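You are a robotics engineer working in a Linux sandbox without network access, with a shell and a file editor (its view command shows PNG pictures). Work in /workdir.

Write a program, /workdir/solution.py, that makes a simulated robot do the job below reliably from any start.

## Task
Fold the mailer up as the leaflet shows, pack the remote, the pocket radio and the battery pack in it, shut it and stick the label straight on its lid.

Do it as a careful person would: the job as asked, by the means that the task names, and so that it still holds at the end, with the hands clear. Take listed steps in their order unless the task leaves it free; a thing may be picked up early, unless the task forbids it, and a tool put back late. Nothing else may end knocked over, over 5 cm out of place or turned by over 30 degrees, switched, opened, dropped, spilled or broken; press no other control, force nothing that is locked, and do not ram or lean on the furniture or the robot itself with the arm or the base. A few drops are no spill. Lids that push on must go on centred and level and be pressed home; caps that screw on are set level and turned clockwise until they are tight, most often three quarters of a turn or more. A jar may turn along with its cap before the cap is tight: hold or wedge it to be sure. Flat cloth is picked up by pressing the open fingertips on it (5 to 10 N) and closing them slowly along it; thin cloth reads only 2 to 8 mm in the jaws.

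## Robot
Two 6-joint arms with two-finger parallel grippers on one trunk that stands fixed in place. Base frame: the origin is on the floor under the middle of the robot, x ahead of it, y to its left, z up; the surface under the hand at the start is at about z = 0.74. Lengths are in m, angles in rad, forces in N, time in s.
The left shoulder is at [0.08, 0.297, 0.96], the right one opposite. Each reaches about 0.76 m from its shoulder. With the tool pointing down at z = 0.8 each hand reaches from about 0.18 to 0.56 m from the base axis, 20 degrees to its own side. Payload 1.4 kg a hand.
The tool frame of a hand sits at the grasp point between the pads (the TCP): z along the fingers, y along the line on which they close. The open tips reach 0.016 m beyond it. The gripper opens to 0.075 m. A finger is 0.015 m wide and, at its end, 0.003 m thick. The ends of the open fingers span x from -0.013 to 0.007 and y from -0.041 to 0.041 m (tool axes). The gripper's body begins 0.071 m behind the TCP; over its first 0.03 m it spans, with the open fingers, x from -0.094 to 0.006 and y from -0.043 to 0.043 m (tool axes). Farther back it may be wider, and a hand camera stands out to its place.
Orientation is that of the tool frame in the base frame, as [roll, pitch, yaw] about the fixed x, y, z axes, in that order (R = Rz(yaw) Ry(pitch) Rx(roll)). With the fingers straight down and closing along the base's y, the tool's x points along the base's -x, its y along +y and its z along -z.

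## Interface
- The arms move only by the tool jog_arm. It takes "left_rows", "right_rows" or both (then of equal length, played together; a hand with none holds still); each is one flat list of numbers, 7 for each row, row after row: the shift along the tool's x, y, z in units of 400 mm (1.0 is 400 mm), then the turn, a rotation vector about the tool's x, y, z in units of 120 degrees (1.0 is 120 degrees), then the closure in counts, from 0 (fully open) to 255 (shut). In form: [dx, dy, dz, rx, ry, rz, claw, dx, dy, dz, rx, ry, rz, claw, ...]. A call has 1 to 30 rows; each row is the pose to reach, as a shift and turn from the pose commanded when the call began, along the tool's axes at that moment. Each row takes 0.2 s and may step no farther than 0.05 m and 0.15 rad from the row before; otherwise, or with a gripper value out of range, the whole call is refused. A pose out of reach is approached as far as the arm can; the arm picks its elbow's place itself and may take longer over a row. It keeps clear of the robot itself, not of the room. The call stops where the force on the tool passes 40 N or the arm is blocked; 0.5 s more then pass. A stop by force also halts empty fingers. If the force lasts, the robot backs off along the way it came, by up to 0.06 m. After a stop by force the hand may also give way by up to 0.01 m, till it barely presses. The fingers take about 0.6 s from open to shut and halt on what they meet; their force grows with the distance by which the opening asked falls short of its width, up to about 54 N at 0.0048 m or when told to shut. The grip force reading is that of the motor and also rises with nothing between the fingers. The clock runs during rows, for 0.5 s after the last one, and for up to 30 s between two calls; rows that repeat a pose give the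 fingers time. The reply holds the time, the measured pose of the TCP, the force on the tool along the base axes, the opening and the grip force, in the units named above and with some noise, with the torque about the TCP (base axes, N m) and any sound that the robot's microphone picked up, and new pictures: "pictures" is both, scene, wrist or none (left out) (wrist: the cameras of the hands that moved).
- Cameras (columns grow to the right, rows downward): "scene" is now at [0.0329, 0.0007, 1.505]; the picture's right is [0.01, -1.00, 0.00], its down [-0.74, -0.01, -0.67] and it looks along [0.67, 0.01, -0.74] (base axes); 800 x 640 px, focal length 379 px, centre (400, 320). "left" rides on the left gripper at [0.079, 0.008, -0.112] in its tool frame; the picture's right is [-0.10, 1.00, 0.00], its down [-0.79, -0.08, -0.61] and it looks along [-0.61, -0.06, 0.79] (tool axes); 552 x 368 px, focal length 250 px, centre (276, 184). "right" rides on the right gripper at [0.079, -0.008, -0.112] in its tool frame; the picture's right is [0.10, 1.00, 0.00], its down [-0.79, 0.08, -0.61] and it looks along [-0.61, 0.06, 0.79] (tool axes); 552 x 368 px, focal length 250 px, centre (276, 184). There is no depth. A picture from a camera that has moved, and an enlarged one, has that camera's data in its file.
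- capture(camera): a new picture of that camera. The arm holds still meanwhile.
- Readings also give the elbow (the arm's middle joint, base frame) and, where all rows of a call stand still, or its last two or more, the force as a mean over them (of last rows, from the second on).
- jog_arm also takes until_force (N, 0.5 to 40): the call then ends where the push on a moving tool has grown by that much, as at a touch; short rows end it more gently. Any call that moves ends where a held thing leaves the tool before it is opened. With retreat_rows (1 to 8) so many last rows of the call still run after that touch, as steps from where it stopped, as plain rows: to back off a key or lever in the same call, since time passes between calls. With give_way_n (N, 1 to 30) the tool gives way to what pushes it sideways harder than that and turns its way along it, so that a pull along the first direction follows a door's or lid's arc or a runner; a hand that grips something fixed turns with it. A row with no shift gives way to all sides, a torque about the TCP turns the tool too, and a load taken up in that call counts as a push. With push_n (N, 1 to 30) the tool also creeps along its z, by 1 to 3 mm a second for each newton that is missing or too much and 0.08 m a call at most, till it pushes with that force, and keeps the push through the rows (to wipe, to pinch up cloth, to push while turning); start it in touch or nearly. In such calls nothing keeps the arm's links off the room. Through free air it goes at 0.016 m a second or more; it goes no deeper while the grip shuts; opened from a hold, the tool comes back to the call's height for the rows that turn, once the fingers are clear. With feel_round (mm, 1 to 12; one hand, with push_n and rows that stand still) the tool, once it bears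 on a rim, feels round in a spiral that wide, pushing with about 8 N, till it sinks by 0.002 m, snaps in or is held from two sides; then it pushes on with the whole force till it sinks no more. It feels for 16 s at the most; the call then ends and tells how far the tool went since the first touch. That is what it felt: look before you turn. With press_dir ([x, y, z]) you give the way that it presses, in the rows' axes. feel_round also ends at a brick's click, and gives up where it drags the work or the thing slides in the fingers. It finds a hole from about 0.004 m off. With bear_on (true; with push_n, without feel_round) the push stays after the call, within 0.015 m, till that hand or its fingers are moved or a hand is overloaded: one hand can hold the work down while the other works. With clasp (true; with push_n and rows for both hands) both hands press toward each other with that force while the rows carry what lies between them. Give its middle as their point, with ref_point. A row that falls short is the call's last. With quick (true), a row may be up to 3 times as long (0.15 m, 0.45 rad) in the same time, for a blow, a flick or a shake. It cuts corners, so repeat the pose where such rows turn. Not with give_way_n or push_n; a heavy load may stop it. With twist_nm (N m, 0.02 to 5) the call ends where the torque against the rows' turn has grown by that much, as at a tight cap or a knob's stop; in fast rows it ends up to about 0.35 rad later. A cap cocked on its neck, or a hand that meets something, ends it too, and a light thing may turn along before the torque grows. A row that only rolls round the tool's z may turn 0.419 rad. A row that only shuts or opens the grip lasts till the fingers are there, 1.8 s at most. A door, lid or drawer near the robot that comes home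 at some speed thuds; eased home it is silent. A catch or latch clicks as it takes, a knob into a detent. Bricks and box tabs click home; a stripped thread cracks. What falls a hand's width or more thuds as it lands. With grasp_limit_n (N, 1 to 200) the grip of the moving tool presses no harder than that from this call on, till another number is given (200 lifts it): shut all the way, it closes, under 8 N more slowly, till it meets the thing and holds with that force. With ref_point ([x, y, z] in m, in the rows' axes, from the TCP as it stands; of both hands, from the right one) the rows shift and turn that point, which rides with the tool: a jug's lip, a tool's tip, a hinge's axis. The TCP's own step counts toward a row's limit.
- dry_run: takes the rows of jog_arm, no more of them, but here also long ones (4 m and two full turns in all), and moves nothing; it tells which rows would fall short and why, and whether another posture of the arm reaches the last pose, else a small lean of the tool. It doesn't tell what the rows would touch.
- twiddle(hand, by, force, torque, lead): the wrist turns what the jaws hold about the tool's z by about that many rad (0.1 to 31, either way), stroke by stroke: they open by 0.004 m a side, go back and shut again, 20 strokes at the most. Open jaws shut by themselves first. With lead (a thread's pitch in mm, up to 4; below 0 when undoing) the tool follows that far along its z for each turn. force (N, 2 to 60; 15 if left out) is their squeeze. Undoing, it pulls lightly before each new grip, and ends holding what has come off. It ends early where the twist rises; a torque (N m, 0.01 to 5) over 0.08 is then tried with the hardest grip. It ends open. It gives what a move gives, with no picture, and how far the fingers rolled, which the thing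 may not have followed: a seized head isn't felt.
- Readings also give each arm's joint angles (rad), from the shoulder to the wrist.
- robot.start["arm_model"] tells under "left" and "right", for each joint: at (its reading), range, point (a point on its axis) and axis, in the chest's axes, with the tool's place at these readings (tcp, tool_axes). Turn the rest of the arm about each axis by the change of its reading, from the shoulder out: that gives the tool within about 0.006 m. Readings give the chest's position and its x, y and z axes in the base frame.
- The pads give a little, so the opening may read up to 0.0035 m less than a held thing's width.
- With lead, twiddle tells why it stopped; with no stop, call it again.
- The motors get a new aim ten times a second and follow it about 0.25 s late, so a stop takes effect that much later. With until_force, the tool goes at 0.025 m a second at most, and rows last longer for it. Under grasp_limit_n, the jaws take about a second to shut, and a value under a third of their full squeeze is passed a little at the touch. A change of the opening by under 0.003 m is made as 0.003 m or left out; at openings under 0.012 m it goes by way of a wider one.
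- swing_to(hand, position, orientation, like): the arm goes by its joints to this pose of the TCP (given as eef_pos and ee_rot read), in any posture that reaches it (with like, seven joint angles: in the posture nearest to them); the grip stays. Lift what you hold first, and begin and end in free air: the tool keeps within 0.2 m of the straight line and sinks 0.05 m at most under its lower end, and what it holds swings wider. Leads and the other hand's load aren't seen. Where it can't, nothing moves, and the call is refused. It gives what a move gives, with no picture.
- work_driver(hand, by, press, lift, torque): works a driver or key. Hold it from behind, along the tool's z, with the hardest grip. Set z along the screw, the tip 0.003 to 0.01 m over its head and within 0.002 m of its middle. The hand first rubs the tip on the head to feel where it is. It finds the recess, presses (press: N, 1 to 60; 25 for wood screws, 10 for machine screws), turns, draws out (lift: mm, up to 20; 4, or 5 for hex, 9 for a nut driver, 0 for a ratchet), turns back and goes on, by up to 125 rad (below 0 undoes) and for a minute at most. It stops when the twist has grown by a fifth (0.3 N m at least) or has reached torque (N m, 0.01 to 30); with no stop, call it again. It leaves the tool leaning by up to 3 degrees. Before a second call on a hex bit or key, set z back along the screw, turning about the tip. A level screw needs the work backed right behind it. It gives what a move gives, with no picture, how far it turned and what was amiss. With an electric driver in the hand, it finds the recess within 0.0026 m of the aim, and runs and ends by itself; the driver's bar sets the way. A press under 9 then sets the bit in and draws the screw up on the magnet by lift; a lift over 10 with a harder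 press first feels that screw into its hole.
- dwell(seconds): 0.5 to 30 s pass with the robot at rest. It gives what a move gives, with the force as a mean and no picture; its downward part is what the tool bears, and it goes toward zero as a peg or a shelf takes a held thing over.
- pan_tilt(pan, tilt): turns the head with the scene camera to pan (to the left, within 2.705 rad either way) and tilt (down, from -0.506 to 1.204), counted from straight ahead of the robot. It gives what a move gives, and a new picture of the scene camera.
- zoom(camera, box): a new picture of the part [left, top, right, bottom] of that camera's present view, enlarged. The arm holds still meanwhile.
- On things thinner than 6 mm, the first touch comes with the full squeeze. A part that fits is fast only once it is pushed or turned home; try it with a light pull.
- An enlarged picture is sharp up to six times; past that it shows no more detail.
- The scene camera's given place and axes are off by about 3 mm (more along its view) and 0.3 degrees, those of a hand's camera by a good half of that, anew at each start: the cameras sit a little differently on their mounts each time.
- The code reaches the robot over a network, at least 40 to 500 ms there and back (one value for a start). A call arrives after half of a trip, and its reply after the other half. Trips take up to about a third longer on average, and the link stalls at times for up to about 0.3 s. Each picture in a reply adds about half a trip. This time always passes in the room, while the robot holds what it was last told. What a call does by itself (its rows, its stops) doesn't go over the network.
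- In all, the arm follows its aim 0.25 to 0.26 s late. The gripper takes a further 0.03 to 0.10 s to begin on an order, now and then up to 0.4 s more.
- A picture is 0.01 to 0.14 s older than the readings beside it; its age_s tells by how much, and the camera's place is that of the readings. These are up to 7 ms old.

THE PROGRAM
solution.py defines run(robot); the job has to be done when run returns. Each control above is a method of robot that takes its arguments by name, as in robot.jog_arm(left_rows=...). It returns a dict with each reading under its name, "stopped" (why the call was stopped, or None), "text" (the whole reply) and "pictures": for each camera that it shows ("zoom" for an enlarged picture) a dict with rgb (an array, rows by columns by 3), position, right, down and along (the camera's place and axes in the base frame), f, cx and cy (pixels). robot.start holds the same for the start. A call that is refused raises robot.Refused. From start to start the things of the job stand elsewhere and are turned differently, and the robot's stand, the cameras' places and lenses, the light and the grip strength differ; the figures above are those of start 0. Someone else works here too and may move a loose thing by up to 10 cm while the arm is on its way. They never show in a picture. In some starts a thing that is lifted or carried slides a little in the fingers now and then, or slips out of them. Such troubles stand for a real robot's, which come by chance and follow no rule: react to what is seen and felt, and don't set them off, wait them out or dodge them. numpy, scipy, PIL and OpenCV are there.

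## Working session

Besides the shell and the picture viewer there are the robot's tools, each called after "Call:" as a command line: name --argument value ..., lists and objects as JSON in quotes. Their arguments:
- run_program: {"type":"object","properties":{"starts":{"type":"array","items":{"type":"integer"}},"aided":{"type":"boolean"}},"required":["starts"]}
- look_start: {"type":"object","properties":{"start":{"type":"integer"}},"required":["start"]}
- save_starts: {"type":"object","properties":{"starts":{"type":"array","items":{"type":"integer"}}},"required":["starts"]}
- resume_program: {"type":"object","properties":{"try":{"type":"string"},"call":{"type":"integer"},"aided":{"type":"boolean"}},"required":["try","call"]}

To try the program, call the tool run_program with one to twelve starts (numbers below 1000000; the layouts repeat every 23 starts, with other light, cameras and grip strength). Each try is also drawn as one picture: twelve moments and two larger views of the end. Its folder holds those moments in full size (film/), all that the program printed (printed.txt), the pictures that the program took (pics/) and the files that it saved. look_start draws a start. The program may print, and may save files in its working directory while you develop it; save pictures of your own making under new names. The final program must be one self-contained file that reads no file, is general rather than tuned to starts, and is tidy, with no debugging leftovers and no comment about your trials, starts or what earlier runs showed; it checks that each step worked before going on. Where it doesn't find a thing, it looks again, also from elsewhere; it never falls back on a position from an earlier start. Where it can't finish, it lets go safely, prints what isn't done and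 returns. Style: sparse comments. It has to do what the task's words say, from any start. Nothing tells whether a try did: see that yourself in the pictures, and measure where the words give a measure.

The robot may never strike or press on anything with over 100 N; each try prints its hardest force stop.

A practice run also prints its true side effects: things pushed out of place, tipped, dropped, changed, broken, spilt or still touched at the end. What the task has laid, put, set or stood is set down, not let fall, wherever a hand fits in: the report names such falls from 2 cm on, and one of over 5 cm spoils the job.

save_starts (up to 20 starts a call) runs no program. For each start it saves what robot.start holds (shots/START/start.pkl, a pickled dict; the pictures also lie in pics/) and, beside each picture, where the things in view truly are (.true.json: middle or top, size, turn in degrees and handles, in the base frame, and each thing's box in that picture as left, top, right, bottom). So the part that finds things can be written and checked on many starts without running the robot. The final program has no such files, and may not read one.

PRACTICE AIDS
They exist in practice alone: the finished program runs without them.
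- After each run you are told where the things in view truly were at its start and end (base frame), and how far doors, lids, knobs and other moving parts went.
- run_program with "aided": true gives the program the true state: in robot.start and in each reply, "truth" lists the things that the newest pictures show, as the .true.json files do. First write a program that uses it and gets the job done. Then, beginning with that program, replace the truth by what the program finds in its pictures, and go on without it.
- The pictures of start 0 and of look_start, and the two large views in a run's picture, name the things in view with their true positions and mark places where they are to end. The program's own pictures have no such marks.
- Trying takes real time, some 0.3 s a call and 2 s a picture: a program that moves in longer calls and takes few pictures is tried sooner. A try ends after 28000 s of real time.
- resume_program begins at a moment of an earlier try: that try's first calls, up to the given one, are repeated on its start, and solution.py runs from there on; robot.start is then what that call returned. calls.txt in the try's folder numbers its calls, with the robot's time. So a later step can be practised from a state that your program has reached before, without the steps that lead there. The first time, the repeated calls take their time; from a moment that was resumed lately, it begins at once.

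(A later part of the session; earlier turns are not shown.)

```bash
cd /workdir; cat src/a_core.py src/b_model.py
```

```text
import numpy as np
import cv2
from scipy.optimize import least_squares
from scipy.spatial.transform import Rotation

HANDS = ('left', 'right')
UP = np.array([0.0, 0.0, 1.0])
rad = np.radians


def vec(*a):
    return np.array(a, float)


def unit(v):
    v = np.asarray(v, float)
    return v / np.linalg.norm(v)


def rot(v):
    return cv2.Rodrigues(np.asarray(v, float))[0]


def rotvec(R):
    return Rotation.from_matrix(R).as_rotvec()


def pose(R=np.eye(3), p=(0, 0, 0)):
    T = np.eye(4)
    T[:3, :3], T[:3, 3] = R, p
    return T


def inv(T):
    return pose(T[:3, :3].T, -T[:3, :3].T @ T[:3, 3])


def apply(T, P):
    return np.asarray(P, float) @ T[:3, :3].T + T[:3, 3]


def hinge(point, axis, angle):
    R = rot(np.asarray(axis, float) * angle)
    return pose(R, point - R @ point)


def blend(A, B, t):
    R = rot(rotvec(B[:3, :3] @ A[:3, :3].T) * t) @ A[:3, :3]
    return pose(R, A[:3, 3] + (B[:3, 3] - A[:3, 3]) * t)


def apart(A, B):
    return np.linalg.norm(A[:3, 3] - B[:3, 3]), np.linalg.norm(rotvec(A[:3, :3].T @ B[:3, :3]))


def wrap(a, period=2 * np.pi):
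    return (a + period / 2) % period - period / 2


def read_pose(reply, hand):
    return pose(Rotation.from_euler('xyz', reply[hand + '_ee_rot']).as_matrix(), reply[hand + '_eef_pos'])


class Chain:
    """Kinematics of one arm, in the base frame."""
    JOINTS = [0, 1, 3, 4, 5, 6]

    def __init__(self, start, hand):
        m = start['arm_model'][hand]
        chest = pose(np.array(start['chest axes']).T, start['chest position'])
        pick = lambda key: np.array(m[key], float)[self.JOINTS]
        self.at, self.range = pick('at'), pick('range')
        self.point = apply(chest, pick('point'))
        self.axis = np.array([unit(chest[:3, :3] @ a) for a in pick('axis')])
        self.tool = chest @ pose(Rotation.from_matrix(np.array(m['tool_axes']).T).as_matrix(), m['tcp'])

    def links(self, q):
        """How far each link has moved from where it was at the start; q may be a stack of postures."""
        twist = np.zeros((6, 4, 4))
        twist[:, :3, :3] = np.cross(np.eye(3), self.axis[:, None])
        twist[:, :3, 3] = np.cross(self.point, self.axis)
        d = (q - self.at)[..., None, None]
        T = np.eye(4) + np.sin(d) * twist + (1 - np.cos(d)) * (twist @ twist)
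        for k in range(1, 6):
            T[..., k, :, :] = T[..., k - 1, :, :] @ T[..., k, :, :]
        return T

    def frames(self, q):
        T = self.links(q)
        points = (T[..., :3, :3] @ self.point[..., None])[..., 0] + T[..., :3, 3]
        return T[..., 5, :, :] @ self.tool, points, (T[..., :3, :3] @ self.axis[..., None])[..., 0]

    def solve(self, goal, q, margin=0.0, offset=0.0):
        lo, hi = self.range[:, 0] + margin + offset, self.range[:, 1] - margin + offset
        shape, goal = goal.shape[:-2], goal.reshape(-1, 4, 4)
        q = np.clip(np.broadcast_to(q, shape + (6,)), lo, hi).reshape(-1, 6)
        miss, open_ = np.zeros(len(q)), np.arange(len(q))
        for _ in range(30):
            T, points, axes = self.frames(q[open_])
            e = np.c_[goal[open_, :3, 3] - T[:, :3, 3], 0.2 * rotvec(goal[open_, :3, :3] @ T[:, :3, :3].transpose(0, 2, 1))]
            miss[open_] = np.linalg.norm(e, axis=1)
            J = np.concatenate([np.cross(axes, T[:, None, :3, 3] - points), 0.2 * axes], 2)
            step = np.linalg.solve(J @ J.transpose(0, 2, 1) + 2e-5 * np.eye(6), J @ e[..., None])[..., 0]
            q[open_] = np.clip(q[open_] + step * 0.4 / np.maximum(np.abs(step).max(1, keepdims=True), 0.4), lo, hi)
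            open_ = open_[miss[open_] > 1e-4]
            if not len(open_):
                break
        return q.reshape(shape + (6,)), miss.reshape(shape)


# ---------------------------------------------------------------- the mailer
CARD = 0.003


def mirrored(half):
    return half + [(-x, y) for x, y in half[::-1]]


def make_panels():
    """name: (parent, point on the crease, axis, outline), in the flat blank's frame (lid toward +y)."""
    notch = [(10.2 * np.cos(a), -129.3 + 10.2 * np.sin(a)) for a in rad([75, 45, 20, 0])]
    round_ = [(65.5 + 22 * np.cos(a), 291 + 22 * np.sin(a)) for a in rad([0, 22, 45, 68, 90])]
    ear = [(100, 67.5), (157, 67.5), (160.4, 71), (160.4, 110.8), (134, 124.8), (100, 127.2)]
    wing = [(92.3, 131.4), (104.7, 134), (117.8, 142), (130, 155), (140, 170), (148, 184.5), (148, 227), (92.3, 246.7)]
    table = {
        'base': (None, (0, 0), (1, 0), mirrored([(103.2, -64), (103.2, 64)])),
        'front': ('base', (0, -64), (-1, 0), mirrored(notch + [(100, -129.3), (100, -64)])),
        'back': ('base', (0, 64), (1, 0), mirrored([(100, 64), (100, 129.2)])),
        'lid': ('back', (0, 129.2), (1, 0), mirrored([(92.3, 129.2), (92.3, 253.3)])),
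        'flap': ('lid', (0, 253.3), (1, 0), mirrored([(87.5, 253.3)] + round_))}
    for side, s in (('L', -1), ('R', 1)):
        for name, parent, x, outline in (
                ('fear', 'front', 100, [(x, -y) for x, y in ear[::-1]]),
                ('bear', 'back', 100, ear),
                ('wing', 'lid', 92.3, wing),
                ('outer', 'base', 103.2, [(103.2, -65.5), (168.2, -65.5), (168.2, 65.5), (103.2, 65.5)]),
                ('top', 'outer' + side, 168.2, [(168.2, -61.5), (175, -61.4), (175, 61.4), (168.2, 61.5)]),
                ('inner', 'top' + side, 175, [(175, -61.4), (238.6, -58.5), (238.6, 58.5), (175, 61.4)])):
            table[name + side] = (parent, (s * x, 0), (0, -s), [(s * a, b) for a, b in outline[::s]])
    return {n: (p, vec(*c, 500 * CARD) / 1000, vec(*a, 0), np.array(o) / 1000) for n, (p, c, a, o) in table.items()}


PANELS = make_panels()


def panel_frames(B, angles):
    F = {}
    for name, (parent, point, axis, _) in PANELS.items():
        F[name] = B if parent is None else F[parent] @ hinge(point, axis, rad(angles.get(name, 0.0)))
    return F


def inside(poly, P):
    a, b = poly, np.roll(poly, -1, 0)
    x, y = P[:, :1], P[:, 1:2]
    with np.errstate(divide='ignore', invalid='ignore'):
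        cross = ((a[:, 1] > y) != (b[:, 1] > y)) & (x < a[:, 0] + (y - a[:, 1]) * (b[:, 0] - a[:, 0]) / (b[:, 1] - a[:, 1]))
    return cross.sum(1) % 2 == 1


def make_rims(step=0.005):
    """Per panel: points along its outline, their outward normals, and whether the rim is a cut edge."""
    rims = {}
    for name, (_, _, _, poly) in PANELS.items():
        P, N = [], []
        for a, b in zip(poly, np.roll(poly, -1, 0)):
            n = max(1, int(np.linalg.norm(b - a) / step))
            P += [a + (b - a) * (i + 0.5) / n for i in range(n)]
            N += [unit([b[1] - a[1], a[0] - b[0]])] * n
        P, N = np.array(P), np.array(N)
        cut = ~np.any([inside(o[3], P + 0.001 * N) for o in PANELS.values()], 0)
        rims[name] = (np.c_[P, np.zeros(len(P))], np.c_[N, np.zeros(len(P))], cut)
    return rims


RIMS = make_rims()


class View:
    """A picture and its camera."""

    def __init__(self, pic, T=None):
        self.rgb, self.f, self.c = pic['rgb'], pic['f'], vec(pic['cx'] - 0.5, pic['cy'] - 0.5)
        R = Rotation.from_matrix(np.array([pic['right'], pic['down'], pic['along']]).T).as_matrix()
        self.T = pose(R, pic['position']) if T is None else T
        self.h, self.w = self.rgb.shape[:2]

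    def project(self, P, T=None):
        Q = apply(inv(self.T if T is None else T), P)
        return Q[..., :2] / np.maximum(Q[..., 2:], 0.01) * self.f + self.c

    def on_plane(self, uv, z):
        uv = np.asarray(uv, float)
        d = np.concatenate([(uv - self.c) / self.f, np.ones(uv.shape[:-1] + (1,))], -1) @ self.T[:3, :3].T
        return self.T[:3, 3] + d * (z - self.T[2, 3]) / d[..., 2:]

    def sample(self, image, uv):
        uv = uv.astype(np.float32)
        return cv2.remap(image, uv[..., 0], uv[..., 1], cv2.INTER_LINEAR, borderMode=cv2.BORDER_REPLICATE)


def panel_blocks(B, angles, skip=()):
    """Thin blocks that cover the panels; a wing takes two."""
    blocks = []
    for name, T in panel_frames(B, angles).items():
        if name in skip:
            continue
        outline = PANELS[name][3]
        wing = name.startswith('wing')
        for part in (outline[abs(outline[:, 0]) < 0.12], outline[outline[:, 1] > 0.16]) if wing else [outline]:
            blocks.append((T @ pose(p=(*(part.max(0) + part.min(0)) / 2, CARD / 2)), vec(*np.ptp(part, axis=0) / 2, CARD / 2)))
    return blocks
```

```bash
cd /workdir; cat src/c_robot.py
```

```text
# ---------------------------------------------------------------- the robot
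TABLE = 0.74
TIP = 0.016
OPEN, SHUT = 0, 255
STIFFNESS = vec(80, 80, 80, 15, 10, 10)
LAG = vec(2.8, 6.0, 5.0, 2.6, 3.6, 3.8) / 1000


class Trouble(Exception):
    pass


def claw_for(gap):
    return float(np.clip(255 * (1 - gap / 0.075), 0, 255))


def gap_for(claw):
    return 0.075 * (1 - claw / SHUT)


def tool_at(tip, along, x_hint):
    """Tool pose with the shut fingertips at tip, the fingers along `along` and the camera toward x_hint."""
    z = unit(along)
    x = unit(x_hint - z * (z @ x_hint))
    return pose(np.array([x, np.cross(z, x), z]).T, tip - TIP * z)


def heading(azimuth, tilt):
    """Unit vector that leans from straight down by tilt toward azimuth (degrees)."""
    a, t = rad(azimuth), rad(tilt)
    return vec(np.sin(t) * np.cos(a), np.sin(t) * np.sin(a), -np.cos(t))


def shifted(T, d):
    return pose(T[:3, :3], T[:3, 3] + d)


def hand_hulls(gap):
    """Convex pieces of the gripper, in the tool frame."""
    def slabs(*cuts):
        return np.array([(x, y, z) for z, xs, ys in cuts for x in xs for y in ys]) / 1000
    h, out = 500 * gap, []
    for s in (-1, 1):
        cuts = [(15, (-6, 6.5), (s * h, s * (h + 2.5))), (-15, (-35, 7), (s * h, s * (h + 8))),
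                (-58, (-78, 7), (s * (h + 3), s * (h + 27))), (-76, (-94, 7), (s * (h + 3), s * (h + 27)))]
        out += [slabs(*cuts[:2]), slabs(*cuts[1:])]
    return out + [slabs((-68, (-94, 7), (-45, 45)), (-98, (-94, 7), (-45, 45))),
                  slabs((-98, (-92, -15), (-29, 29)), (-160, (-73, -15), (-29, 29))),
                  slabs((-117, (-15, 75), (-12, 12)), (-127, (-15, 75), (-12, 12))),
                  slabs((-104, (72, 100), (-20, 20)), (-136, (72, 100), (-20, 20)))]


# Balls that cover an arm stretched ahead: link, x, z, radius (mm).
STRETCHED = vec(0, 0, np.pi / 2, 0, np.pi / 2, 0)
ARM_BALLS = np.array([(2, 80, 1224, 55), (2, 135, 1275, 40), (2, 190, 1284, 36), (2, 245, 1284, 36), (2, 295, 1284, 38),
                      (2, 338, 1277, 47), (3, 366, 1313, 35), (3, 399, 1345, 42), (4, 408, 1284, 36), (5, 445, 1284, 32)])


FINGER_BALLS = [(x, y, z, r, room) for xs, y, z, r, room in (
    ((-3, 3.5), 1.5, 12, 3.5, -99), ((-13, 3), 2.5, 2, 4, -99), ((-26, -12, 2.5), 4, -12, 5, -3), ((-39, -20, 0), 7, -28, 7.5, 0),
    ((-55, -30, -4), 12, -47, 11, 4), ((-76, -42, -6), 15, -66, 13, 8)) for x in xs]
BODY_BALLS = ([(x, y, -83, 16, 8) for x in (-80, -55, -31, -7) for y in (-31, 31)] + [(-44, 0, -120, 30, 8)]
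              + [(x, 0, -120, r, 8) for x, r in ((5, 13), (30, 12), (55, 12), (86, 22))])
# The clearance that each ball should have while the fingertips work.
ROOM = np.array([12] * len(ARM_BALLS) + [b[4] for b in BODY_BALLS + 2 * FINGER_BALLS]) / 1000


def hand_balls(gap):
    fingers = [(x, s * (500 * gap + y), z, r) for s in (-1, 1) for x, y, z, r, _ in FINGER_BALLS]
    return np.array([b[:4] for b in BODY_BALLS] + fingers) / 1000


def balls_at(T, points, radius):
    return np.c_[apply(T, points), np.broadcast_to(radius, len(points))]


def gap_to_balls(A, B):
    """For each ball of A, the gap to the nearest ball of B."""
    B = B.reshape(-1, 4)
    d = (A[..., :3] ** 2).sum(-1)[..., None] + (B[:, :3] ** 2).sum(1) - 2 * A[..., :3] @ B[:, :3].T
    return (np.sqrt(np.maximum(d, 0)) - B[:, 3]).min(-1) - A[..., 3]


def gap_to_blocks(A, blocks):
    """For each ball, the gap to the nearest block; a block is (pose, half sizes)."""
    gap = np.full(A.shape[:-1], np.inf)
    for T, half in blocks:
        d = abs((A[..., :3] - T[:3, 3]) @ T[:3, :3]) - half
        gap = np.minimum(gap, np.sqrt((np.maximum(d, 0) ** 2).sum(-1)) + np.minimum(d.max(-1), 0))
    return gap - A[..., 3]


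# The table and the robot's own stand.
FIXED = [(pose(p=middle), vec(1, 1, 1)) for middle in ((0.5, 0, TABLE - 1), (0.175 - 1, 0, 0.872 - 1))]


class Arm:
    """One arm, with a model of how its true pose differs from its readings."""

    def __init__(self, start, hand):
        self.hand, self.side = hand, 1 if hand == 'left' else -1
        self.chain = Chain(start, hand)
        self.error = np.zeros(12)
        self.q = self.chain.at
        self.order = read_pose(start, hand)
        self.lead = np.zeros(6)
        self.claw = claw_for(start[hand + '_finger_gap'])
        self.mount = inv(self.order) @ View(start['pictures'][hand]).T
        self.camera, self.sights, self.fingertips, self.table = self.mount, [], [], None
        self.load = np.zeros((0, 4))
        self.read(start)
        self.aim_q = self.q

    def read(self, reply):
        seed = np.array(reply[self.hand + '_joint angles'])[Chain.JOINTS]
        self.q = self.chain.solve(read_pose(reply, self.hand), seed, -0.1)[0]
        self.gap, self.force = reply[self.hand + '_finger_gap'], np.array(reply[self.hand + '_wrist_force'])

    def stand(self, e):
        return pose(rot(e[:3]), e[3:6] + self.chain.point[0] - rot(e[:3]) @ self.chain.point[0])

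    def true(self, q, e=None):
        e = self.error if e is None else e
        return self.stand(e) @ self.chain.frames(q + e[6:12])[0]

    def joints_for(self, T, seed, margin=0.02):
        off = self.error[6:12]
        q, miss = self.chain.solve(inv(self.stand(self.error)) @ T, seed + off, margin, off)
        return q - off, miss

    def jacobian(self, q, point):
        _, points, axes = self.chain.frames(q + self.error[6:])
        return np.cross(axes, point - points).T

    def pressing(self, T, force, point=None):
        """The aim with which the soft joints hold the tool at T while it exerts this force."""
        q = self.joints_for(T, self.aim_q)[0]
        return self.true(q + self.jacobian(q, apply(T, [0, 0, TIP]) if point is None else point).T @ force / STIFFNESS)

    def balls(self, q, gap):
        """Middles and radii of balls that cover the arm and hand."""
        home, hand = self.chain.links(STRETCHED), np.vstack([hand_balls(gap), self.load])
        P = np.vstack([[apply(inv(home[k]), vec(x, 300 * self.side, z) / 1000) for k, x, z, _ in ARM_BALLS], apply(self.chain.tool, hand[:, :3])])
        T = (self.stand(self.error) @ self.chain.links(q + self.error[6:]))[..., np.r_[ARM_BALLS[:, 0], [5] * len(hand)], :3, :]
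        out = np.empty(T.shape[:-2] + (4,))
        out[..., :3], out[..., 3] = np.einsum('...ij,...j', T, np.c_[P, np.ones(len(P))]), np.r_[ARM_BALLS[:, 3] / 1000, hand[:, 3]]
        return out

    def slack(self, q):
        """How far the nearest joint is from its limit; a nearly straight elbow counts as a limit."""
        return np.minimum(q - self.chain.range[:, 0] - [0, 0, 0.35, 0, 0, 0], self.chain.range[:, 1] - q).min(-1)

    @property
    def now(self):
        return self.true(self.q)

    @property
    def aim(self):
        return self.true(self.aim_q)

    @property
    def tip(self):
        return apply(self.now, [0, 0, TIP])

    def calibrate(self):
        """Fit the error model, and the camera's place on the hand, to the camera poses seen so far."""
        spread = np.r_[[0.015] * 3, [0.015] * 3, 0.008, 0.008, 0.008, 0.08, 0.008, 0.08]

        def misfit(x):
            camera = self.mount @ pose(rot(x[12:15]), x[15:])
            out = [x[:12] / spread, x[12:15] / 0.003, x[15:] / 0.002]
            for point, ray in self.fingertips:
                seen = apply(inv(camera), point)
                out.append((seen[:2] / seen[2] - ray) / 0.002)
            for q, T, W in self.sights:
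                D = inv(T) @ self.true(q, x) @ camera
                out.append(W @ np.r_[rotvec(D[:3, :3]), D[:3, 3]])
            return np.concatenate(out)
        fit = least_squares(misfit, np.r_[self.error, np.zeros(6)], loss='soft_l1', f_scale=2.0)
        self.error = fit.x[:12]
        self.camera = self.mount @ pose(rot(fit.x[12:15]), fit.x[15:])
        return fit.fun[18 + 2 * len(self.fingertips):].reshape(-1, 6)


class Robot:
    def __init__(self, robot):
        self.robot, self.calls = robot, 0
        self.left, self.right = (Arm(robot.start, h) for h in HANDS)
        self.arms = (self.left, self.right)
        self.head_fix, self.table = np.eye(4), None
        self.head = View(robot.start['pictures']['scene'])
        self.heard = []

    def call(self, name, **args):
        self.calls += 1
        self.reply = getattr(self.robot, name)(**args)
        self.odd(name)
        self.heard += [line for line in self.reply['text'].split('\n') if line.startswith('heard') and 'click' in line]
        if 'left_eef_pos' in self.reply:
            for arm in self.arms:
                arm.read(self.reply)
        return self.reply

    def odd(self, name):
        lines = [l for l in self.reply['text'].split('\n') if l and not l.startswith(('clock', 'left_', 'right_', 'chest', 'head pan', 'left joints', 'right joints', 'stops so far', 'taken')) and 'cx and cy' not in l]
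        if lines:
            print('  !', self.calls, name, lines)

    def swing(self, arm, q):
        P = arm.chain.frames(q)[0]
        self.call('swing_to', hand=arm.hand, position=P[:3, 3].tolist(), orientation=Rotation.from_matrix(P[:3, :3]).as_euler('xyz').tolist(),
                  like=np.insert(q, 2, 0).tolist())
        arm.aim_q, arm.order, arm.lead = q, P, np.zeros(6)

    def turn_head(self, target):
        d = target - self.head.T[:3, 3]
        tilt = min(1.2, np.arctan2(-d[2], np.hypot(d[0], d[1])))
        self.head = View(self.call('pan_tilt', pan=float(np.arctan2(d[1], d[0])), tilt=float(tilt))['pictures']['scene'])
        return self.head

    def overview(self, points=None, margin=0.1):
        """A picture of the head camera, enlarged round the given points."""
        if points is None:
            view = View(self.call('capture', camera='scene')['pictures']['scene'])
        else:
            uv = self.head.project(points, self.head_fix @ self.head.T)
            middle, size = (uv.max(0) + uv.min(0)) / 2, np.ptp(uv, axis=0) * (1 + 2 * margin)
            half = np.clip(max(size[0] / 10, size[1] / 8), 13.4, 79) * vec(5, 4)
            middle = np.clip(middle, half, vec(self.head.w, self.head.h) - half)
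            view = View(self.call('zoom', camera='scene', box=[int(round(b)) for b in np.r_[middle - half, middle + half]])['pictures']['zoom'])
        view.T, view.table = self.head_fix @ self.head.T, self.table
        return view

    def hand_view(self, arm, reply=None):
        reply = reply or self.call('capture', camera=arm.hand)
        view = View(reply['pictures'][arm.hand], arm.now @ arm.camera)
        view.table = arm.table
        return view

    def play(self, plans, pictures='none', heed_slips=False, **options):
        """Run rows given per arm as lists of (joint angles, claw)."""
        count = max(len(p) for p in plans.values())
        size = -(-count // -(-count // 30))
        for first in range(0, count, size):
            args = {}
            for arm, plan in plans.items():
                rows, origin = [], inv(arm.order)
                for i in range(first, min(count, first + size)):
                    q, arm.claw = plan[min(i, len(plan) - 1)]
                    arm.lead = np.clip(arm.lead + (q - arm.aim_q) / 0.004, -1, 1)
                    arm.aim_q, arm.order = q, arm.chain.frames(q + LAG * arm.lead)[0]
                    D = origin @ arm.order
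                    rows += [*(D[:3, 3] / 0.4), *(rotvec(D[:3, :3]) / rad(120)), arm.claw]
                args[arm.hand + '_rows'] = [float(r) for r in rows]
            reply = self.call('jog_arm', pictures=pictures if first + size >= count else 'none', **args, **options)
            if reply['stopped']:
                aims = {a: [(a.aim_q, a.claw)] for a in self.arms}
                for arm in self.arms:
                    arm.aim_q, arm.order, arm.lead = arm.q, arm.chain.frames(arm.q)[0], np.zeros(6)
                if 'held thing left' not in reply['stopped']:
                    raise Trouble('a hand met something')
                if heed_slips:
                    return reply
                row = first + int(reply['stopped'].split()[3])
                rest = {a: p[min(row, len(p) - 1):] for a, p in plans.items()}
                self.glide({**aims, **{a: p[:1] for a, p in rest.items()}})
                return self.play(rest, pictures, **options)
            short = [a for a in plans if a.hand + ' hand out of reach' in reply['text']]
            for arm in short:
                self.swing(arm, arm.q)
            if short:
                break
        return reply

    def move(self, ways, speed=0.15, rest=0, **options):
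        """Move along straight pieces. ways: per arm a list of poses, or of (pose, claw); the lists run in step."""
        ways = {a: [w if isinstance(w, tuple) else (w, None) for w in (way if isinstance(way, list) else [way])]
                for a, way in ways.items()}
        plans = {a: [(a.aim_q, a.claw)] for a in ways}
        for k in range(max(len(w) for w in ways.values())):
            legs, n = {}, 1
            for arm, way in ways.items():
                q, claw = plans[arm][-1]
                here = arm.true(q)
                goal, new = way[k] if k < len(way) else (here, None)
                d, a = apart(here, goal)
                n = max(n, int(np.ceil(max(d / (0.2 * speed), a / min(0.11, 1.3 * speed)) - 1e-6)))
                legs[arm] = here, goal, claw, claw if new is None else new
            for arm, (here, goal, claw, new) in legs.items():
                for i in range(1, n + 1):
                    q, miss = arm.joints_for(blend(here, goal, i / n), plans[arm][-1][0])
                    self.note_miss(arm, miss, k)
                    plans[arm].append((q, claw + (new - claw) * i / n))
        return self.play({a: p[1:] + [p[-1]] * rest for a, p in plans.items()}, **options)

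    def note_miss(self, arm, miss, k):
        if miss > 0.008:
            raise Trouble(f'a pose is out of the {arm.hand} arm\'s reach ({k}, {miss:.3f})')

    def glide(self, routes, **options):
        """Move by the joints. routes: per arm a list of (posture, claw)."""
        plans = {}
        for arm, route in routes.items():
            plan = [(arm.aim_q, arm.claw)]
            for goal, claw in route:
                n = max(1, int(abs(claw - plan[-1][1]) / 80))
                while True:
                    Q = np.linspace(plan[-1][0], goal, n + 1)
                    T = arm.true(Q)
                    worst = max(max(np.divide(apart(A, B), (0.04, 0.12))) for A, B in zip(T, T[1:]))
                    if worst <= 1:
                        break
                    n = max(n + 1, int(n * worst))
                plan += list(zip(Q, np.linspace(plan[-1][1], claw, n + 1)))[1:]
            plans[arm] = plan[1:]
        return self.play(plans, **options)

    def travel(self, goals, **options):
        """Move by the joints, through free air."""
        routes = {}
        for arm, goal in goals.items():
            goal, claw = goal if isinstance(goal, tuple) else (goal, arm.claw)
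            q, miss = arm.joints_for(goal, arm.chain.at)
            self.note_miss(arm, miss, -1)
            routes[arm] = [(q, claw)]
        return self.glide(routes, **options)

    def wait(self, seconds):
        self.call('dwell', seconds=seconds)

    def grip(self, claws, **options):
        return self.play({a: [(a.aim_q, c)] for a, c in claws.items()}, **options)

    def settle(self, goals, within=0.001, tries=3):
        """Trim the aim until the hands are at their goals."""
        for _ in range(tries):
            ways = {}
            for arm, goal in goals.items():
                e = apply(goal, [0, 0, TIP]) - arm.tip
                if np.linalg.norm(e) > within:
                    ways[arm] = shifted(arm.aim, 0.7 * e * min(1, 0.01 / np.linalg.norm(e)))
            if not ways:
                return
            self.move(ways)
```

```bash
cd /workdir; cat src/g_fold.py
```

```text
# ---------------------------------------------------------------- holding the mailer
def sin(degrees):
    return np.sin(rad(degrees))


def cos(degrees):
    return np.cos(rad(degrees))


def side_of(job, arm):
    """The sign of the mailer's x on this arm's side, and the letter of the panels there."""
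    return (-1, 'L') if arm is job.left else (1, 'R')


def inward(job, arm, tip, azimuth, tilt, roll=0.0):
    """A pose written for the right hand; the left hand gets its mirror image."""
    if arm is job.left:
        return job.tool((-tip[0], tip[1], tip[2]), 180 - azimuth, tilt, -roll)
    return job.tool(tip, azimuth, tilt, roll)


def by_finger(job, T, gap, toward):
    """Shift a pose so that the open finger on the given side is where the shut tips were."""
    return shifted(T, -np.sign(T[:3, 1] @ job.way(*toward)) * gap / 2 * T[:3, 1])


def hold_down(job, arm, xs, ys, azimuths, avoid, states, claw=SHUT, tilts=(35, 20, 45, 10), rolls=(0, 180, -30, 30, -60, 60, -90, 90), first=None, z=CARD * 1000, force=17):
    """Press the card on the table, clear of the other hand's stroke; that hand goes to `first` meanwhile."""
    def stroke(x, y, *turn):
        return [inward(job, arm, (x, y, z + 2), *turn)] * len(states)
    option, _ = choose(job, arm, stroke, (xs, ys, azimuths, tilts, rolls), states, gap_for(claw), avoid, 'a place to hold the mailer')
    arm.held = stroke(*option)[0]
    go_both(job, {arm: (shifted(arm.held, 0.025 * UP), claw), **({other(job, arm): first} if first else {})})
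    job.bot.move({arm: [shifted(arm.held, 0.007 * UP), arm.pressing(arm.held, -2 * UP), arm.pressing(arm.held, -force * UP)]}, speed=0.1)
    say(job, arm, 'hold')


def let_go(job, arm, lift=0.025):
    job.bot.move({arm: [arm.held, shifted(arm.held, lift * UP)]})


def clamp_pose(job, arm, out, z):
    """Once the box stands, the fingers stay above what lies in it."""
    return inward(job, arm, (20, -64 - out, max(z, 24 + z / 2) if 'front' in job.locked else z), 180, 42 if 'front' in job.locked else 30)


def clamp(job, arm):
    """Take the front wall by its faces, stand it upright and press it on the table."""
    out, gap = (0, 0.026) if 'front' in job.locked else (33 * cos(job.angles['front']), 0.075)
    go(job, arm, clamp_pose(job, arm, out, 85), claw_for(gap))
    job.bot.move({arm: [clamp_pose(job, arm, out, 14), (clamp_pose(job, arm, out, 11), claw_for(min(gap, 0.045)))]})
    job.bot.move({arm: (clamp_pose(job, arm, 0, 10), SHUT)}, speed=0.02, rest=6, grasp_limit_n=35)
    say(job, arm, f'clamped {arm.gap}')
    if not 0.0005 < arm.gap < 0.007:
        raise Trouble('the front wall is not in the fingers')
    arm.held, job.holder = shifted(clamp_pose(job, arm, 0, 10), -0.004 * UP), arm
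    job.bot.move({arm: arm.pressing(arm.held, -15 * UP)}, speed=0.1)
    job.angles['front'] = 89


def unclamp(job, arm):
    out, gap = (0, 0.026) if 'front' in job.locked else (8, 0.075)
    job.bot.move({arm: shifted(arm.held, 0.005 * UP)})
    job.bot.grip({arm: claw_for(gap)}, grasp_limit_n=200)
    job.holder = None
    job.bot.move({arm: [clamp_pose(job, arm, out, 20), clamp_pose(job, arm, out, 85)]})


def hold_with(job, arm):
    """Have this hand, or none, hold the mailer."""
    if job.holder is arm:
        return
    job.free_view()
    if job.holder:
        unclamp(job, job.holder)
        job.free_view()
        job.look()
    if arm:
        clamp(job, arm)
        job.look()


def carry(job, arm, goal):
    """A hand takes the box to a new place and presses it down there."""
    for _ in range(3):
        if max(np.divide(apart(job.B, goal), (0.015, 0.06))) < 1:
            return
        hold_with(job, arm)
        job.free_view()
        step = goal @ inv(job.B)
        way = [shifted(T, 0.008 * UP) for T in (arm.held, step @ arm.held)]
        arm.held, job.B = step @ arm.held, goal
        job.bot.move({arm: way + [arm.held]}, speed=0.1)
        if arm.gap < 0.0005:
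            raise Trouble('the mailer slipped out of the fingers')
        job.bot.move({arm: arm.pressing(arm.held, -14 * UP)}, speed=0.1)
        say(job, arm, 'carried')
        job.look()


# ---------------------------------------------------------------- folding
def front_edge(angle):
    return vec(-64 - 65.3 * cos(angle), 65.3 * sin(angle))


def by_corner(job, T, gap, corner, lean):
    """Lean a pose sideways, and shift it so that the corner of its nearer finger is at the given place."""
    R = rot(job.way(0, rad(lean), 0)) @ T[:3, :3]
    return pose(R, job.at(*corner) - R @ vec(0.0065, -np.sign(R[:, 1] @ job.way(0, 1, 0)) * gap / 2, TIP))


def front_pad(job, arm, angle, tilt, x, lean):
    """One open finger lies against the front wall's edge, its tip reaching under the wall."""
    s, slope = side_of(job, arm)[0], min(tilt, 90 - angle)
    y, z = front_edge(angle) + 14 * vec(sin(slope), -cos(slope))
    return by_corner(job, inward(job, arm, (0, 0, 0), 90, tilt, -90), 0.075, (s * x, y, max(z, 5)), s * lean)


def front_push(job, arm, angle, *option):
    """The aim that drives the wall on; while the edge rides on the pad it is also pushed toward its crease."""
    along, across = np.interp(angle, (10, 25, 60, 140), (1, 7, 7, 5)), np.interp(angle, (10, 18, 35, 55), (2, 5, 5, 0))
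    force = job.way(0, along * sin(angle) + across * cos(angle), along * cos(angle) - across * sin(angle))
    return arm.pressing(front_pad(job, arm, angle, *option), force, job.at(side_of(job, arm)[0] * option[1], *front_edge(angle)))


def crease_front(job):
    """One finger presses the base while the other draws the front wall's edge up."""
    bot, arm = job.bot, job.right

    def pinch(x, y, z, tilt):
        return by_corner(job, job.tool((0, 0, 0), 90, tilt, -90), arm.gap, (x, y, z), 22)

    def near_pad():
        return apply(inv(job.B) @ arm.now, [0.0065, -np.sign(arm.now[:3, 1] @ job.way(0, 1, 0)) * arm.gap / 2, TIP]) * 1000

    def follow_pad():
        job.B = shifted(job.B, job.way(0, near_pad()[1] - edge, 0) / 1000)

    def turned(angle):
        return hinge(job.at(0, -64, 1.5), job.way(-1, 0, 0), rad(angle)) @ pinch(x, edge, 0, 3)

    def lifted(angle):
        return arm.pressing(turned(angle), job.way(0, 1, -20), job.at(x, -60, 3))
    edge = front_edge(job.angles.get('front', 0))[0]
    go(job, job.left, rest_pose(job.left))
    go(job, arm, pinch(30, -137, 35, 8), OPEN)
    bot.move({arm: pinch(30, -137, 6, 8)})
    bot.settle({arm: pinch(30, -137, 6, 8)}, 0.002, 1)
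    bot.move({arm: arm.pressing(pinch(30, -137, 0, 8), -1.5 * UP, job.at(30, -137, 0))}, speed=0.04, rest=1)
    say(job, arm, f'down {near_pad()}')
    for ahead in (3, 8, 13, 18):
        bot.move({arm: arm.pressing(pinch(38 + ahead, edge + ahead, 0, 8), job.way(1.5, 1.5, -1.5), job.at(41, edge, 0))}, speed=0.04)
        say(job, arm, f'touch {near_pad()}')
        if near_pad()[1] > edge + 1.5:
            break
    follow_pad()
    x = near_pad()[0]
    bot.move({arm: [arm.pressing(pinch(x, edge, 0, 3), job.way(0, 0.5, -4)), lifted(0)]}, speed=0.08)
    say(job, arm, f'pressed {near_pad()}')
    bot.move({arm: (lifted(0), claw_for(0.065))}, grasp_limit_n=28, rest=2)
    say(job, arm, f'squeezed {arm.gap} {near_pad()}')
    follow_pad()
    last = next(a for a in range(48, 0, -2) if arm.slack(arm.joints_for(turned(a), arm.q, -0.3)[0]) > 0.12)
    for part in (((7, 0.062), (14, 0.059), (21, 0.057)), ((28, 0.057), (35, 0.057)), (((35 + last) / 2, 0.057), (last, 0.057))):
        bot.move({arm: [(lifted(a), claw_for(g)) for a, g in part]}, speed=0.07, heed_slips=True)
        say(job, arm, f'lifted {arm.gap} {bot.reply["right_gripper_force"]} {near_pad()}')
        if bot.reply['stopped'] or arm.gap < 0.058:
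            break
    bot.wait(4)
    say(job, arm, f'waited {arm.gap}')
    bot.move({arm: (shifted(arm.now, 0.002 * UP), claw_for(0.057))})
    bot.grip({arm: OPEN}, grasp_limit_n=200)
    bot.move({arm: [shifted(arm.aim, job.way(0, -0.012, 0.015)), pinch(x, -150, 70, 0)]})
    job.look(front=26)


def behind_back(x, angle, r, out=0):
    """A point on the outer face of the back wall and lid, r from the crease."""
    return x, 64 + r * cos(angle) + out * sin(angle), r * sin(angle) - out * cos(angle)


def raise_back(job):
    """The right hand rocks the blank on its front crease; the left gets under the lid's wing and lifts."""
    bot, left, right = job.bot, job.left, job.right

    def pad(angle, azimuth, twist, x=-120):
        return by_finger(job, job.tool(behind_back(x, angle, 150), azimuth, 60 + min(angle, 30) / 4, twist * angle - 90), 0.075, (0, 0, -1))
    arc = (2, 15, 35, 60, 80, 95)
    option, swept = choose(job, left, lambda *o: [pad(a, *o) for a in arc] + [shifted(pad(2, *o, -175), 0.02 * UP), pad(32, *o, -185)],
                           ((25, 30, 20, 35, 42), (0.4, 0.3, 0.5, 0.2, 0)), [{'back': a + 9} for a in arc], 0.075, name='the lid')
    right.held = job.tool((30, -110, 5), 90, 0, -90)
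    go_both(job, {left: (shifted(pad(2, *option, -175), 0.02 * UP), OPEN), right: (shifted(right.held, 0.05 * UP), SHUT)})
    bot.move({right: [shifted(right.held, 0.007 * UP), right.pressing(right.held, -6 * UP)]}, speed=0.1)
    say(job, right, 'seesaw')
    bot.move({left: [pad(2, *option, -175), pad(2, *option)]})
    let_go(job, right, 0.06)
    say(job, left, 'under')
    hold_down(job, right, (0, 20, 40), (25, 18), (160, 140, 180, 120), swept, [{'back': a + 5} for a in arc])
    bot.move({left: [left.pressing(pad(a, *option), job.way(1, 0, 0) + 3 * job.normal('back', back=a)) for a in (15, 30, 45, 60, 75, 85, 95)]}, speed=0.1)
    say(job, left, 'lifted')
    bot.wait(3)
    bot.move({left: [pad(a, *option) for a in (75, 60, 45, 35)] + [pad(32, *option, -185)]})
    let_go(job, right)
    job.look(back=48)


def overfold_back(job):
    """Push the back wall far over, and give the crease time to set."""
    bot, left, right = job.bot, job.left, job.right
    start = job.angles['back'] - 12

    def tip(angle, turn, x, roll):
        def at(*values):
            return np.interp(angle, (start + 8, 90, 130, 150), values)
        return job.tool(behind_back(at(-120, x, x, x), angle, at(140, 115, 55, 50), 3), at(22, -20, -25, -25) + turn, at(58, 48, 40, 30), at(-90, roll, roll, roll))

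    def press(angle, force, slide):
        return left.pressing(tip(angle, *option), force * job.normal('back', back=angle) - slide * job.way(0, cos(angle), sin(angle)))

    def reached():
        _, y, z = job.tip_of(left) - vec(0, 64, 1.5)
        return np.degrees(np.arctan2(z, y) + np.arcsin(4 / np.hypot(y, z)))
    arc = np.r_[np.linspace(start, 90, 4), 110, 130, 142, 155]
    option, swept = choose(job, left, lambda *o: [tip(a, *o) for a in arc], ((0, 8, -8, 16), (-20, -40, 0), (-90, -60, -30, 0, -120)),
                           [{'back': a + 14 * (a < 75)} for a in arc], name='the lid')
    hold_down(job, right, (205, 195), (10, -10), (180, 165, 195, 150), swept, [{'back': a} for a in arc], OPEN, rolls=(0, 180),
              first=(shifted(tip(start, *option), job.way(-0.05, 0, 0)), SHUT))
    bot.move({left: [tip(a, *option) for a in arc[:4]] + [press(a, f, 0.8 * f) for a, f in ((100, 2), (115, 4), (130, 6), (138, 7))]})
    say(job, left, f'138 {reached()}')
    force = 9
    for _ in range(7):
        force += np.clip(0.4 * (154 - reached()), -3, 3)
        bot.move({left: press(155, force, 1.5)}, speed=0.05, rest=6)
        say(job, left, f'pressed {force} {reached()}')
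    bot.move({left: [tip(a, *option) for a in (150, 138, 125, 112, 100, 90, 78, 66)]})
    let_go(job, right)
    job.look(back=92, bearL=-30, bearR=-30)


def raise_front(job, arm):
    """One open finger gets under the creased front wall and pushes it over."""
    bot, holder = job.bot, other(job, arm)
    for last, ys, gap in ((86, (-8, 0), 0.075), (140, (25, 32), 0.045)):
        arc = np.linspace(job.angles['front'] - 6, last, 6)
        states = [{'front': a + 3} for a in arc]
        option, swept = choose(job, arm, lambda *o: [front_pad(job, arm, a, *o) for a in arc], ((20, 15, 10, 25), (35, 20, 50), (20, 12)), states, 0.075, name='the front wall')
        hold_down(job, holder, (30, 50, 70), ys, (180,), swept, states, claw_for(gap), (35, 28, 42, 20), (0, 180),
                  first=(shifted(front_pad(job, arm, arc[0], *option), job.way(0, -0.015, 0.003)), OPEN))
        bot.move({arm: front_pad(job, arm, arc[0], *option), holder: holder.pressing(holder.held, job.way(0, -3, -17))})
        bot.move({arm: [front_push(job, arm, a, *option) for a in np.linspace(arc[0], last, 11)[1:]]}, speed=0.1)
        say(job, arm, f'front {last}')
        bot.wait(4)
        bot.move({arm: [front_pad(job, arm, a, *option) for a in np.linspace(last - 10, 0.55 * last - 18, 5)]})
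        let_go(job, holder)
        job.look(front=0.55 * last)


def fold_ear(job, arm, kind):
    s, letter = side_of(job, arm)
    ear, t = kind + letter, -1 if kind == 'fear' else 1

    def tip(angle, first, last, tilt, roll):
        point = job.on(ear, s * 145, t * 90, -4, **{ear: angle}) * [s, 1, 1]
        return inward(job, arm, point, 180 + t * np.interp(angle, (0, 150), (first, last)), tilt, roll)
    first = min(job.angles.get(ear, 0), 0) - 25
    arc, holder = (first, 0, 30, 60, 90, 120, 145), other(job, arm)
    option, _ = choose(job, arm, lambda *o: [tip(a, *o) for a in arc], ((40, 25, 10, -5), (-20, -35, 0, -50), (45, 35, 55, 63), (90, 45, 0, 135, 180)),
                       [{ear: max(a, first + 25)} for a in arc], 0, holder.balls(holder.q, 0), 'an ear')
    go(job, arm, tip(first, *option), SHUT)
    job.bot.move({arm: [arm.pressing(tip(a, *option), (3.5 - a / 100) * job.normal(ear, **{ear: a})) for a in np.linspace(first + 30, 148 + 4 * t, 10)]}, speed=0.12)
    say(job, arm, ear)
    job.bot.wait(5)
    job.bot.move({arm: [tip(a, *option) for a in (135, 120, 100, 80, 60, 45)]})
    job.look(**{ear: 80})


def lean_back(job, arm, panel, angle, force):
    """Push the lid away from the robot, out of the hands' way; `panel` is the one whose crease gives."""
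    holder, first = other(job, arm), job.angles.get(panel, 0) + 7

    def tip(a, azimuth, tilt, roll):
        return inward(job, arm, job.on('lid', 70, 225, 6, **{panel: a}), azimuth, tilt, roll)
    arc = np.linspace(first, angle, 4)
    option, _ = choose(job, arm, lambda *o: [tip(a, *o) for a in arc], ((115, 100, 130), (55, 45, 65), (90, 0, -90, 45)),
                       [{panel: a - 3} for a in arc], 0, holder.balls(holder.q, 0), 'the lid')
    go(job, arm, tip(first, *option), SHUT)
    job.bot.move({arm: [arm.pressing(tip(a, *option), -force * job.normal('lid', **{panel: a})) for a in arc[1:]]}, speed=0.1, rest=int(3 * force))
    say(job, arm, 'leant')
    job.bot.move({arm: [tip(a, *option) for a in arc[-2::-1]]})
    job.look(**{panel: 0.45 * angle + 0.55 * (first - 7)})


def stand_up(job, arm, panel, angle, rests_at, seconds):
    """Push the lid forward from behind; `panel` is the one whose crease gives."""
    holder, first = other(job, arm), job.angles[panel] - 10

    def tip(a, azimuth, tilt, roll, x=75):
        return inward(job, arm, job.on('lid', x, 214, -3, **{panel: a}), azimuth, tilt, roll)
    option, _ = choose(job, arm, lambda *o: [tip(first, *o, 170), tip(first, *o), tip(angle, *o)], ((180, 195, 165), (50, 40, 60), (90, 45, 0)),
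                       [{}, {}, {panel: angle + 4}], 0, holder.balls(holder.q, 0), 'the lid')
    go(job, arm, tip(first, *option, 170), SHUT)
    job.bot.move({arm: [tip(a, *option) for a in np.linspace(first, angle, 4)]}, speed=0.1, rest=5 * seconds)
    say(job, arm, 'upright')
    job.bot.move({arm: [tip(first, *option), tip(first, *option, 170)]}, speed=0.1)
    job.look(**{panel: rests_at})


def side_pose(job, arm, tip, tilt, gap, y, lean):
    """The hand leans toward the robot, clear of the lid; `tip` is the inner fingertip."""
    T = inward(job, arm, (tip[0], y, tip[2]), 180, tilt, 90)
    T = hinge(apply(T, [0, 0, TIP]), job.way(1, 0, 0), rad(lean)) @ T
    return by_finger(job, T, gap, (-side_of(job, arm)[0], 0, 0))


def on_side(job, outer, rolled, r):
    """A point on the outer face of the side, r beyond the top of the outer wall."""
    return job.on('innerR' if r > 0 else 'outerR', 168 + r, 0, -3, outerR=outer, topR=min(rolled, 90), innerR=max(rolled - 90, 0))


def side_push(job, arm, outer, rolled, r, tilt, gap, force, place):
    """A row in which the inner fingertip pushes on the side; from the level position on it pushes straight down."""
    slope = outer + (min(rolled, 180 - outer) if r > 0 else 0)
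    push = force * job.way(-side_of(job, arm)[0] * sin(slope), 0, cos(slope))
    return arm.pressing(side_pose(job, arm, on_side(job, outer, rolled, r), tilt, gap, *place), push), claw_for(gap)


def side_place(job, arm, steps, state):
    letter, holder = side_of(job, arm)[1], other(job, arm)
    return choose(job, arm, lambda *place: [side_pose(job, arm, tip, tilt, gap, *place) for tip, tilt, gap in steps], ((-15, -25, -35), (12, 20, 28)),
                  [state] * len(steps), max(s[2] for s in steps), holder.balls(holder.q, 0), 'the side', [n + letter for n in ('outer', 'top', 'inner', 'fear', 'bear')])[0]


def crease_side(job, arm):
    """The clamp tips the box so that a finger gets under the side; the finger lifts the outer wall and folds its top over."""
    bot, holder = job.bot, other(job, arm)
    s, letter = side_of(job, arm)
    lift = [(a, 0, -18, 58 - a / 4, 0, 6) for a in (17, 25, 37, 45, 62, 70, 82, 90)]
    fold = [(90, 5, 15, 35, 0, 5), (90, 10, 38, 32, 0, 5), (90, 35, 38, 25, 0, 5), (90, 60, 38, 20, 0, 5), (80, 85, 38, 20, 0, 5), (74, 98, 38, 20, 0, 5)]
    place = side_place(job, arm, [((245, 0, 10), 58, 0)] + [(on_side(job, *p[:3]), *p[3:5]) for p in lift[::7] + fold[1::2]], {})

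    def under(x, z):
        return side_pose(job, arm, (x, 0, z), 58, 0, *place)
    go(job, arm, under(260, 16), SHUT)
    bot.move({holder: [holder.held, hinge(job.at(-s * job.half_width(-s), 0, 0), job.way(0, -s, 0), np.arctan(58 / (238 + job.half_width(-s)))) @ holder.held]})
    say(job, holder, 'tilted')
    bot.move({arm: [under(245, 10), under(210, 10)]}, speed=0.08)
    bot.move({holder: [holder.held, holder.pressing(holder.held, -15 * UP)]}, speed=0.1)
    bot.move({arm: [arm.pressing(under(x, 10), job.way(-3 * s, 0, 3)) for x in (185, 165, 148)] + [side_push(job, arm, *p, place) for p in lift]}, speed=0.09)
    say(job, arm, 'outer up')
    for p in fold:
        bot.move({arm: side_push(job, arm, *p, place)}, speed=0.06)
        say(job, arm, f'fold {p}')
    bot.wait(4)
    say(job, arm, 'held')
    bot.move({arm: [side_pose(job, arm, on_side(job, outer, rolled, 42), 35, 0, *place) for outer, rolled in ((60, 100), (54, 80), (48, 60), (42, 50))]})
    job.look(**{'outer' + letter: 50, 'top' + letter: 60, 'inner' + letter: 10})


def latch_side(job, arm):
    """The open fingers straddle the side, roll the inner wall down and squeeze its tabs into the slots."""
    bot = job.bot
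    s, letter = side_of(job, arm)
    outer, rolled = job.angles['outer' + letter], job.angles['top' + letter] + job.angles['inner' + letter]
    level = max(rolled, 90)
    steps = [(outer - 8, rolled - 12, 42, 45, 0.06, 0), (outer + 5, rolled, 42, 42, 0.06, 2), (72, (rolled + level) / 2, 42, 30, 0.06, 3), (88, level, 42, 12, 0.056, 4),
             (90, level + 8, 40, 0, 0.054, 6), (90, 118, 42, 0, 0.052, 8), (90, 135, 42, 0, 0.042, 10)]
    place = side_place(job, arm, [(on_side(job, *p[:3]), *p[3:5]) for p in steps[::2]], {'back': 90})
    go(job, arm, *side_push(job, arm, *steps[0], place))
    for p in steps[1:]:
        bot.move({arm: side_push(job, arm, *p, place)}, speed=0.06)
        say(job, arm, f'roll {p}')
    holder = other(job, arm)

    def squeeze(gap, z, force):
        T = side_pose(job, arm, (104.7 - 1000 * gap, 0, z), 0, gap, *place)
        bot.move({arm: (arm.pressing(T, -force * UP), claw_for(gap)), holder: holder.pressing(holder.held, -8 * UP)}, speed=0.04, rest=2)
        say(job, arm, f'gap {gap} {arm.gap} {bot.reply[arm.hand + "_gripper_force"]}')
    bot.heard = []
    for gap in (0.033, 0.026, 0.019):
        squeeze(gap, 20, 4)
    for last in (0.0105, 0.01, 0.0095, 0.009):
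        for gap, z, force in ((0.014, 20, 2), (last, 16, 5), (last, 5, 8)):
            squeeze(gap, z, force)
        bot.wait(1)
        if bot.heard:
            break
    bot.move({arm: (side_pose(job, arm, (87, 0, 12), 0, 0.026, *place), claw_for(0.026))}, speed=0.05)
    bot.move({arm: side_pose(job, arm, (87, 0, 95), 0, 0.026, *place)})
    job.look(**{'outer' + letter: 90, 'top' + letter: 85, 'inner' + letter: 95, 'back': 90})
    if job.angles['outer' + letter] > 84:
        latched = {n + letter: a for n, a in (('outer', 90), ('top', 85), ('inner', 95), ('fear', 90), ('bear', 90))}
        job.angles.update(latched, front=90, back=90)
        job.locked.update(latched, ['front', 'back'] * bool(job.locked))


def by_faces(job, panel, state, point, direction, flip, back=0):
    """The pose that holds a panel at `point`, the fingers lying in its plane along `direction` (degrees, flat blank)."""
    along = vec(cos(direction), sin(direction), 0)
    T = tool_at(vec(*point, 1.5) / 1000 - back * along, along, flip * np.cross(UP, along))
    return panel_frames(job.B, {**job.angles, **state})[panel] @ T
```

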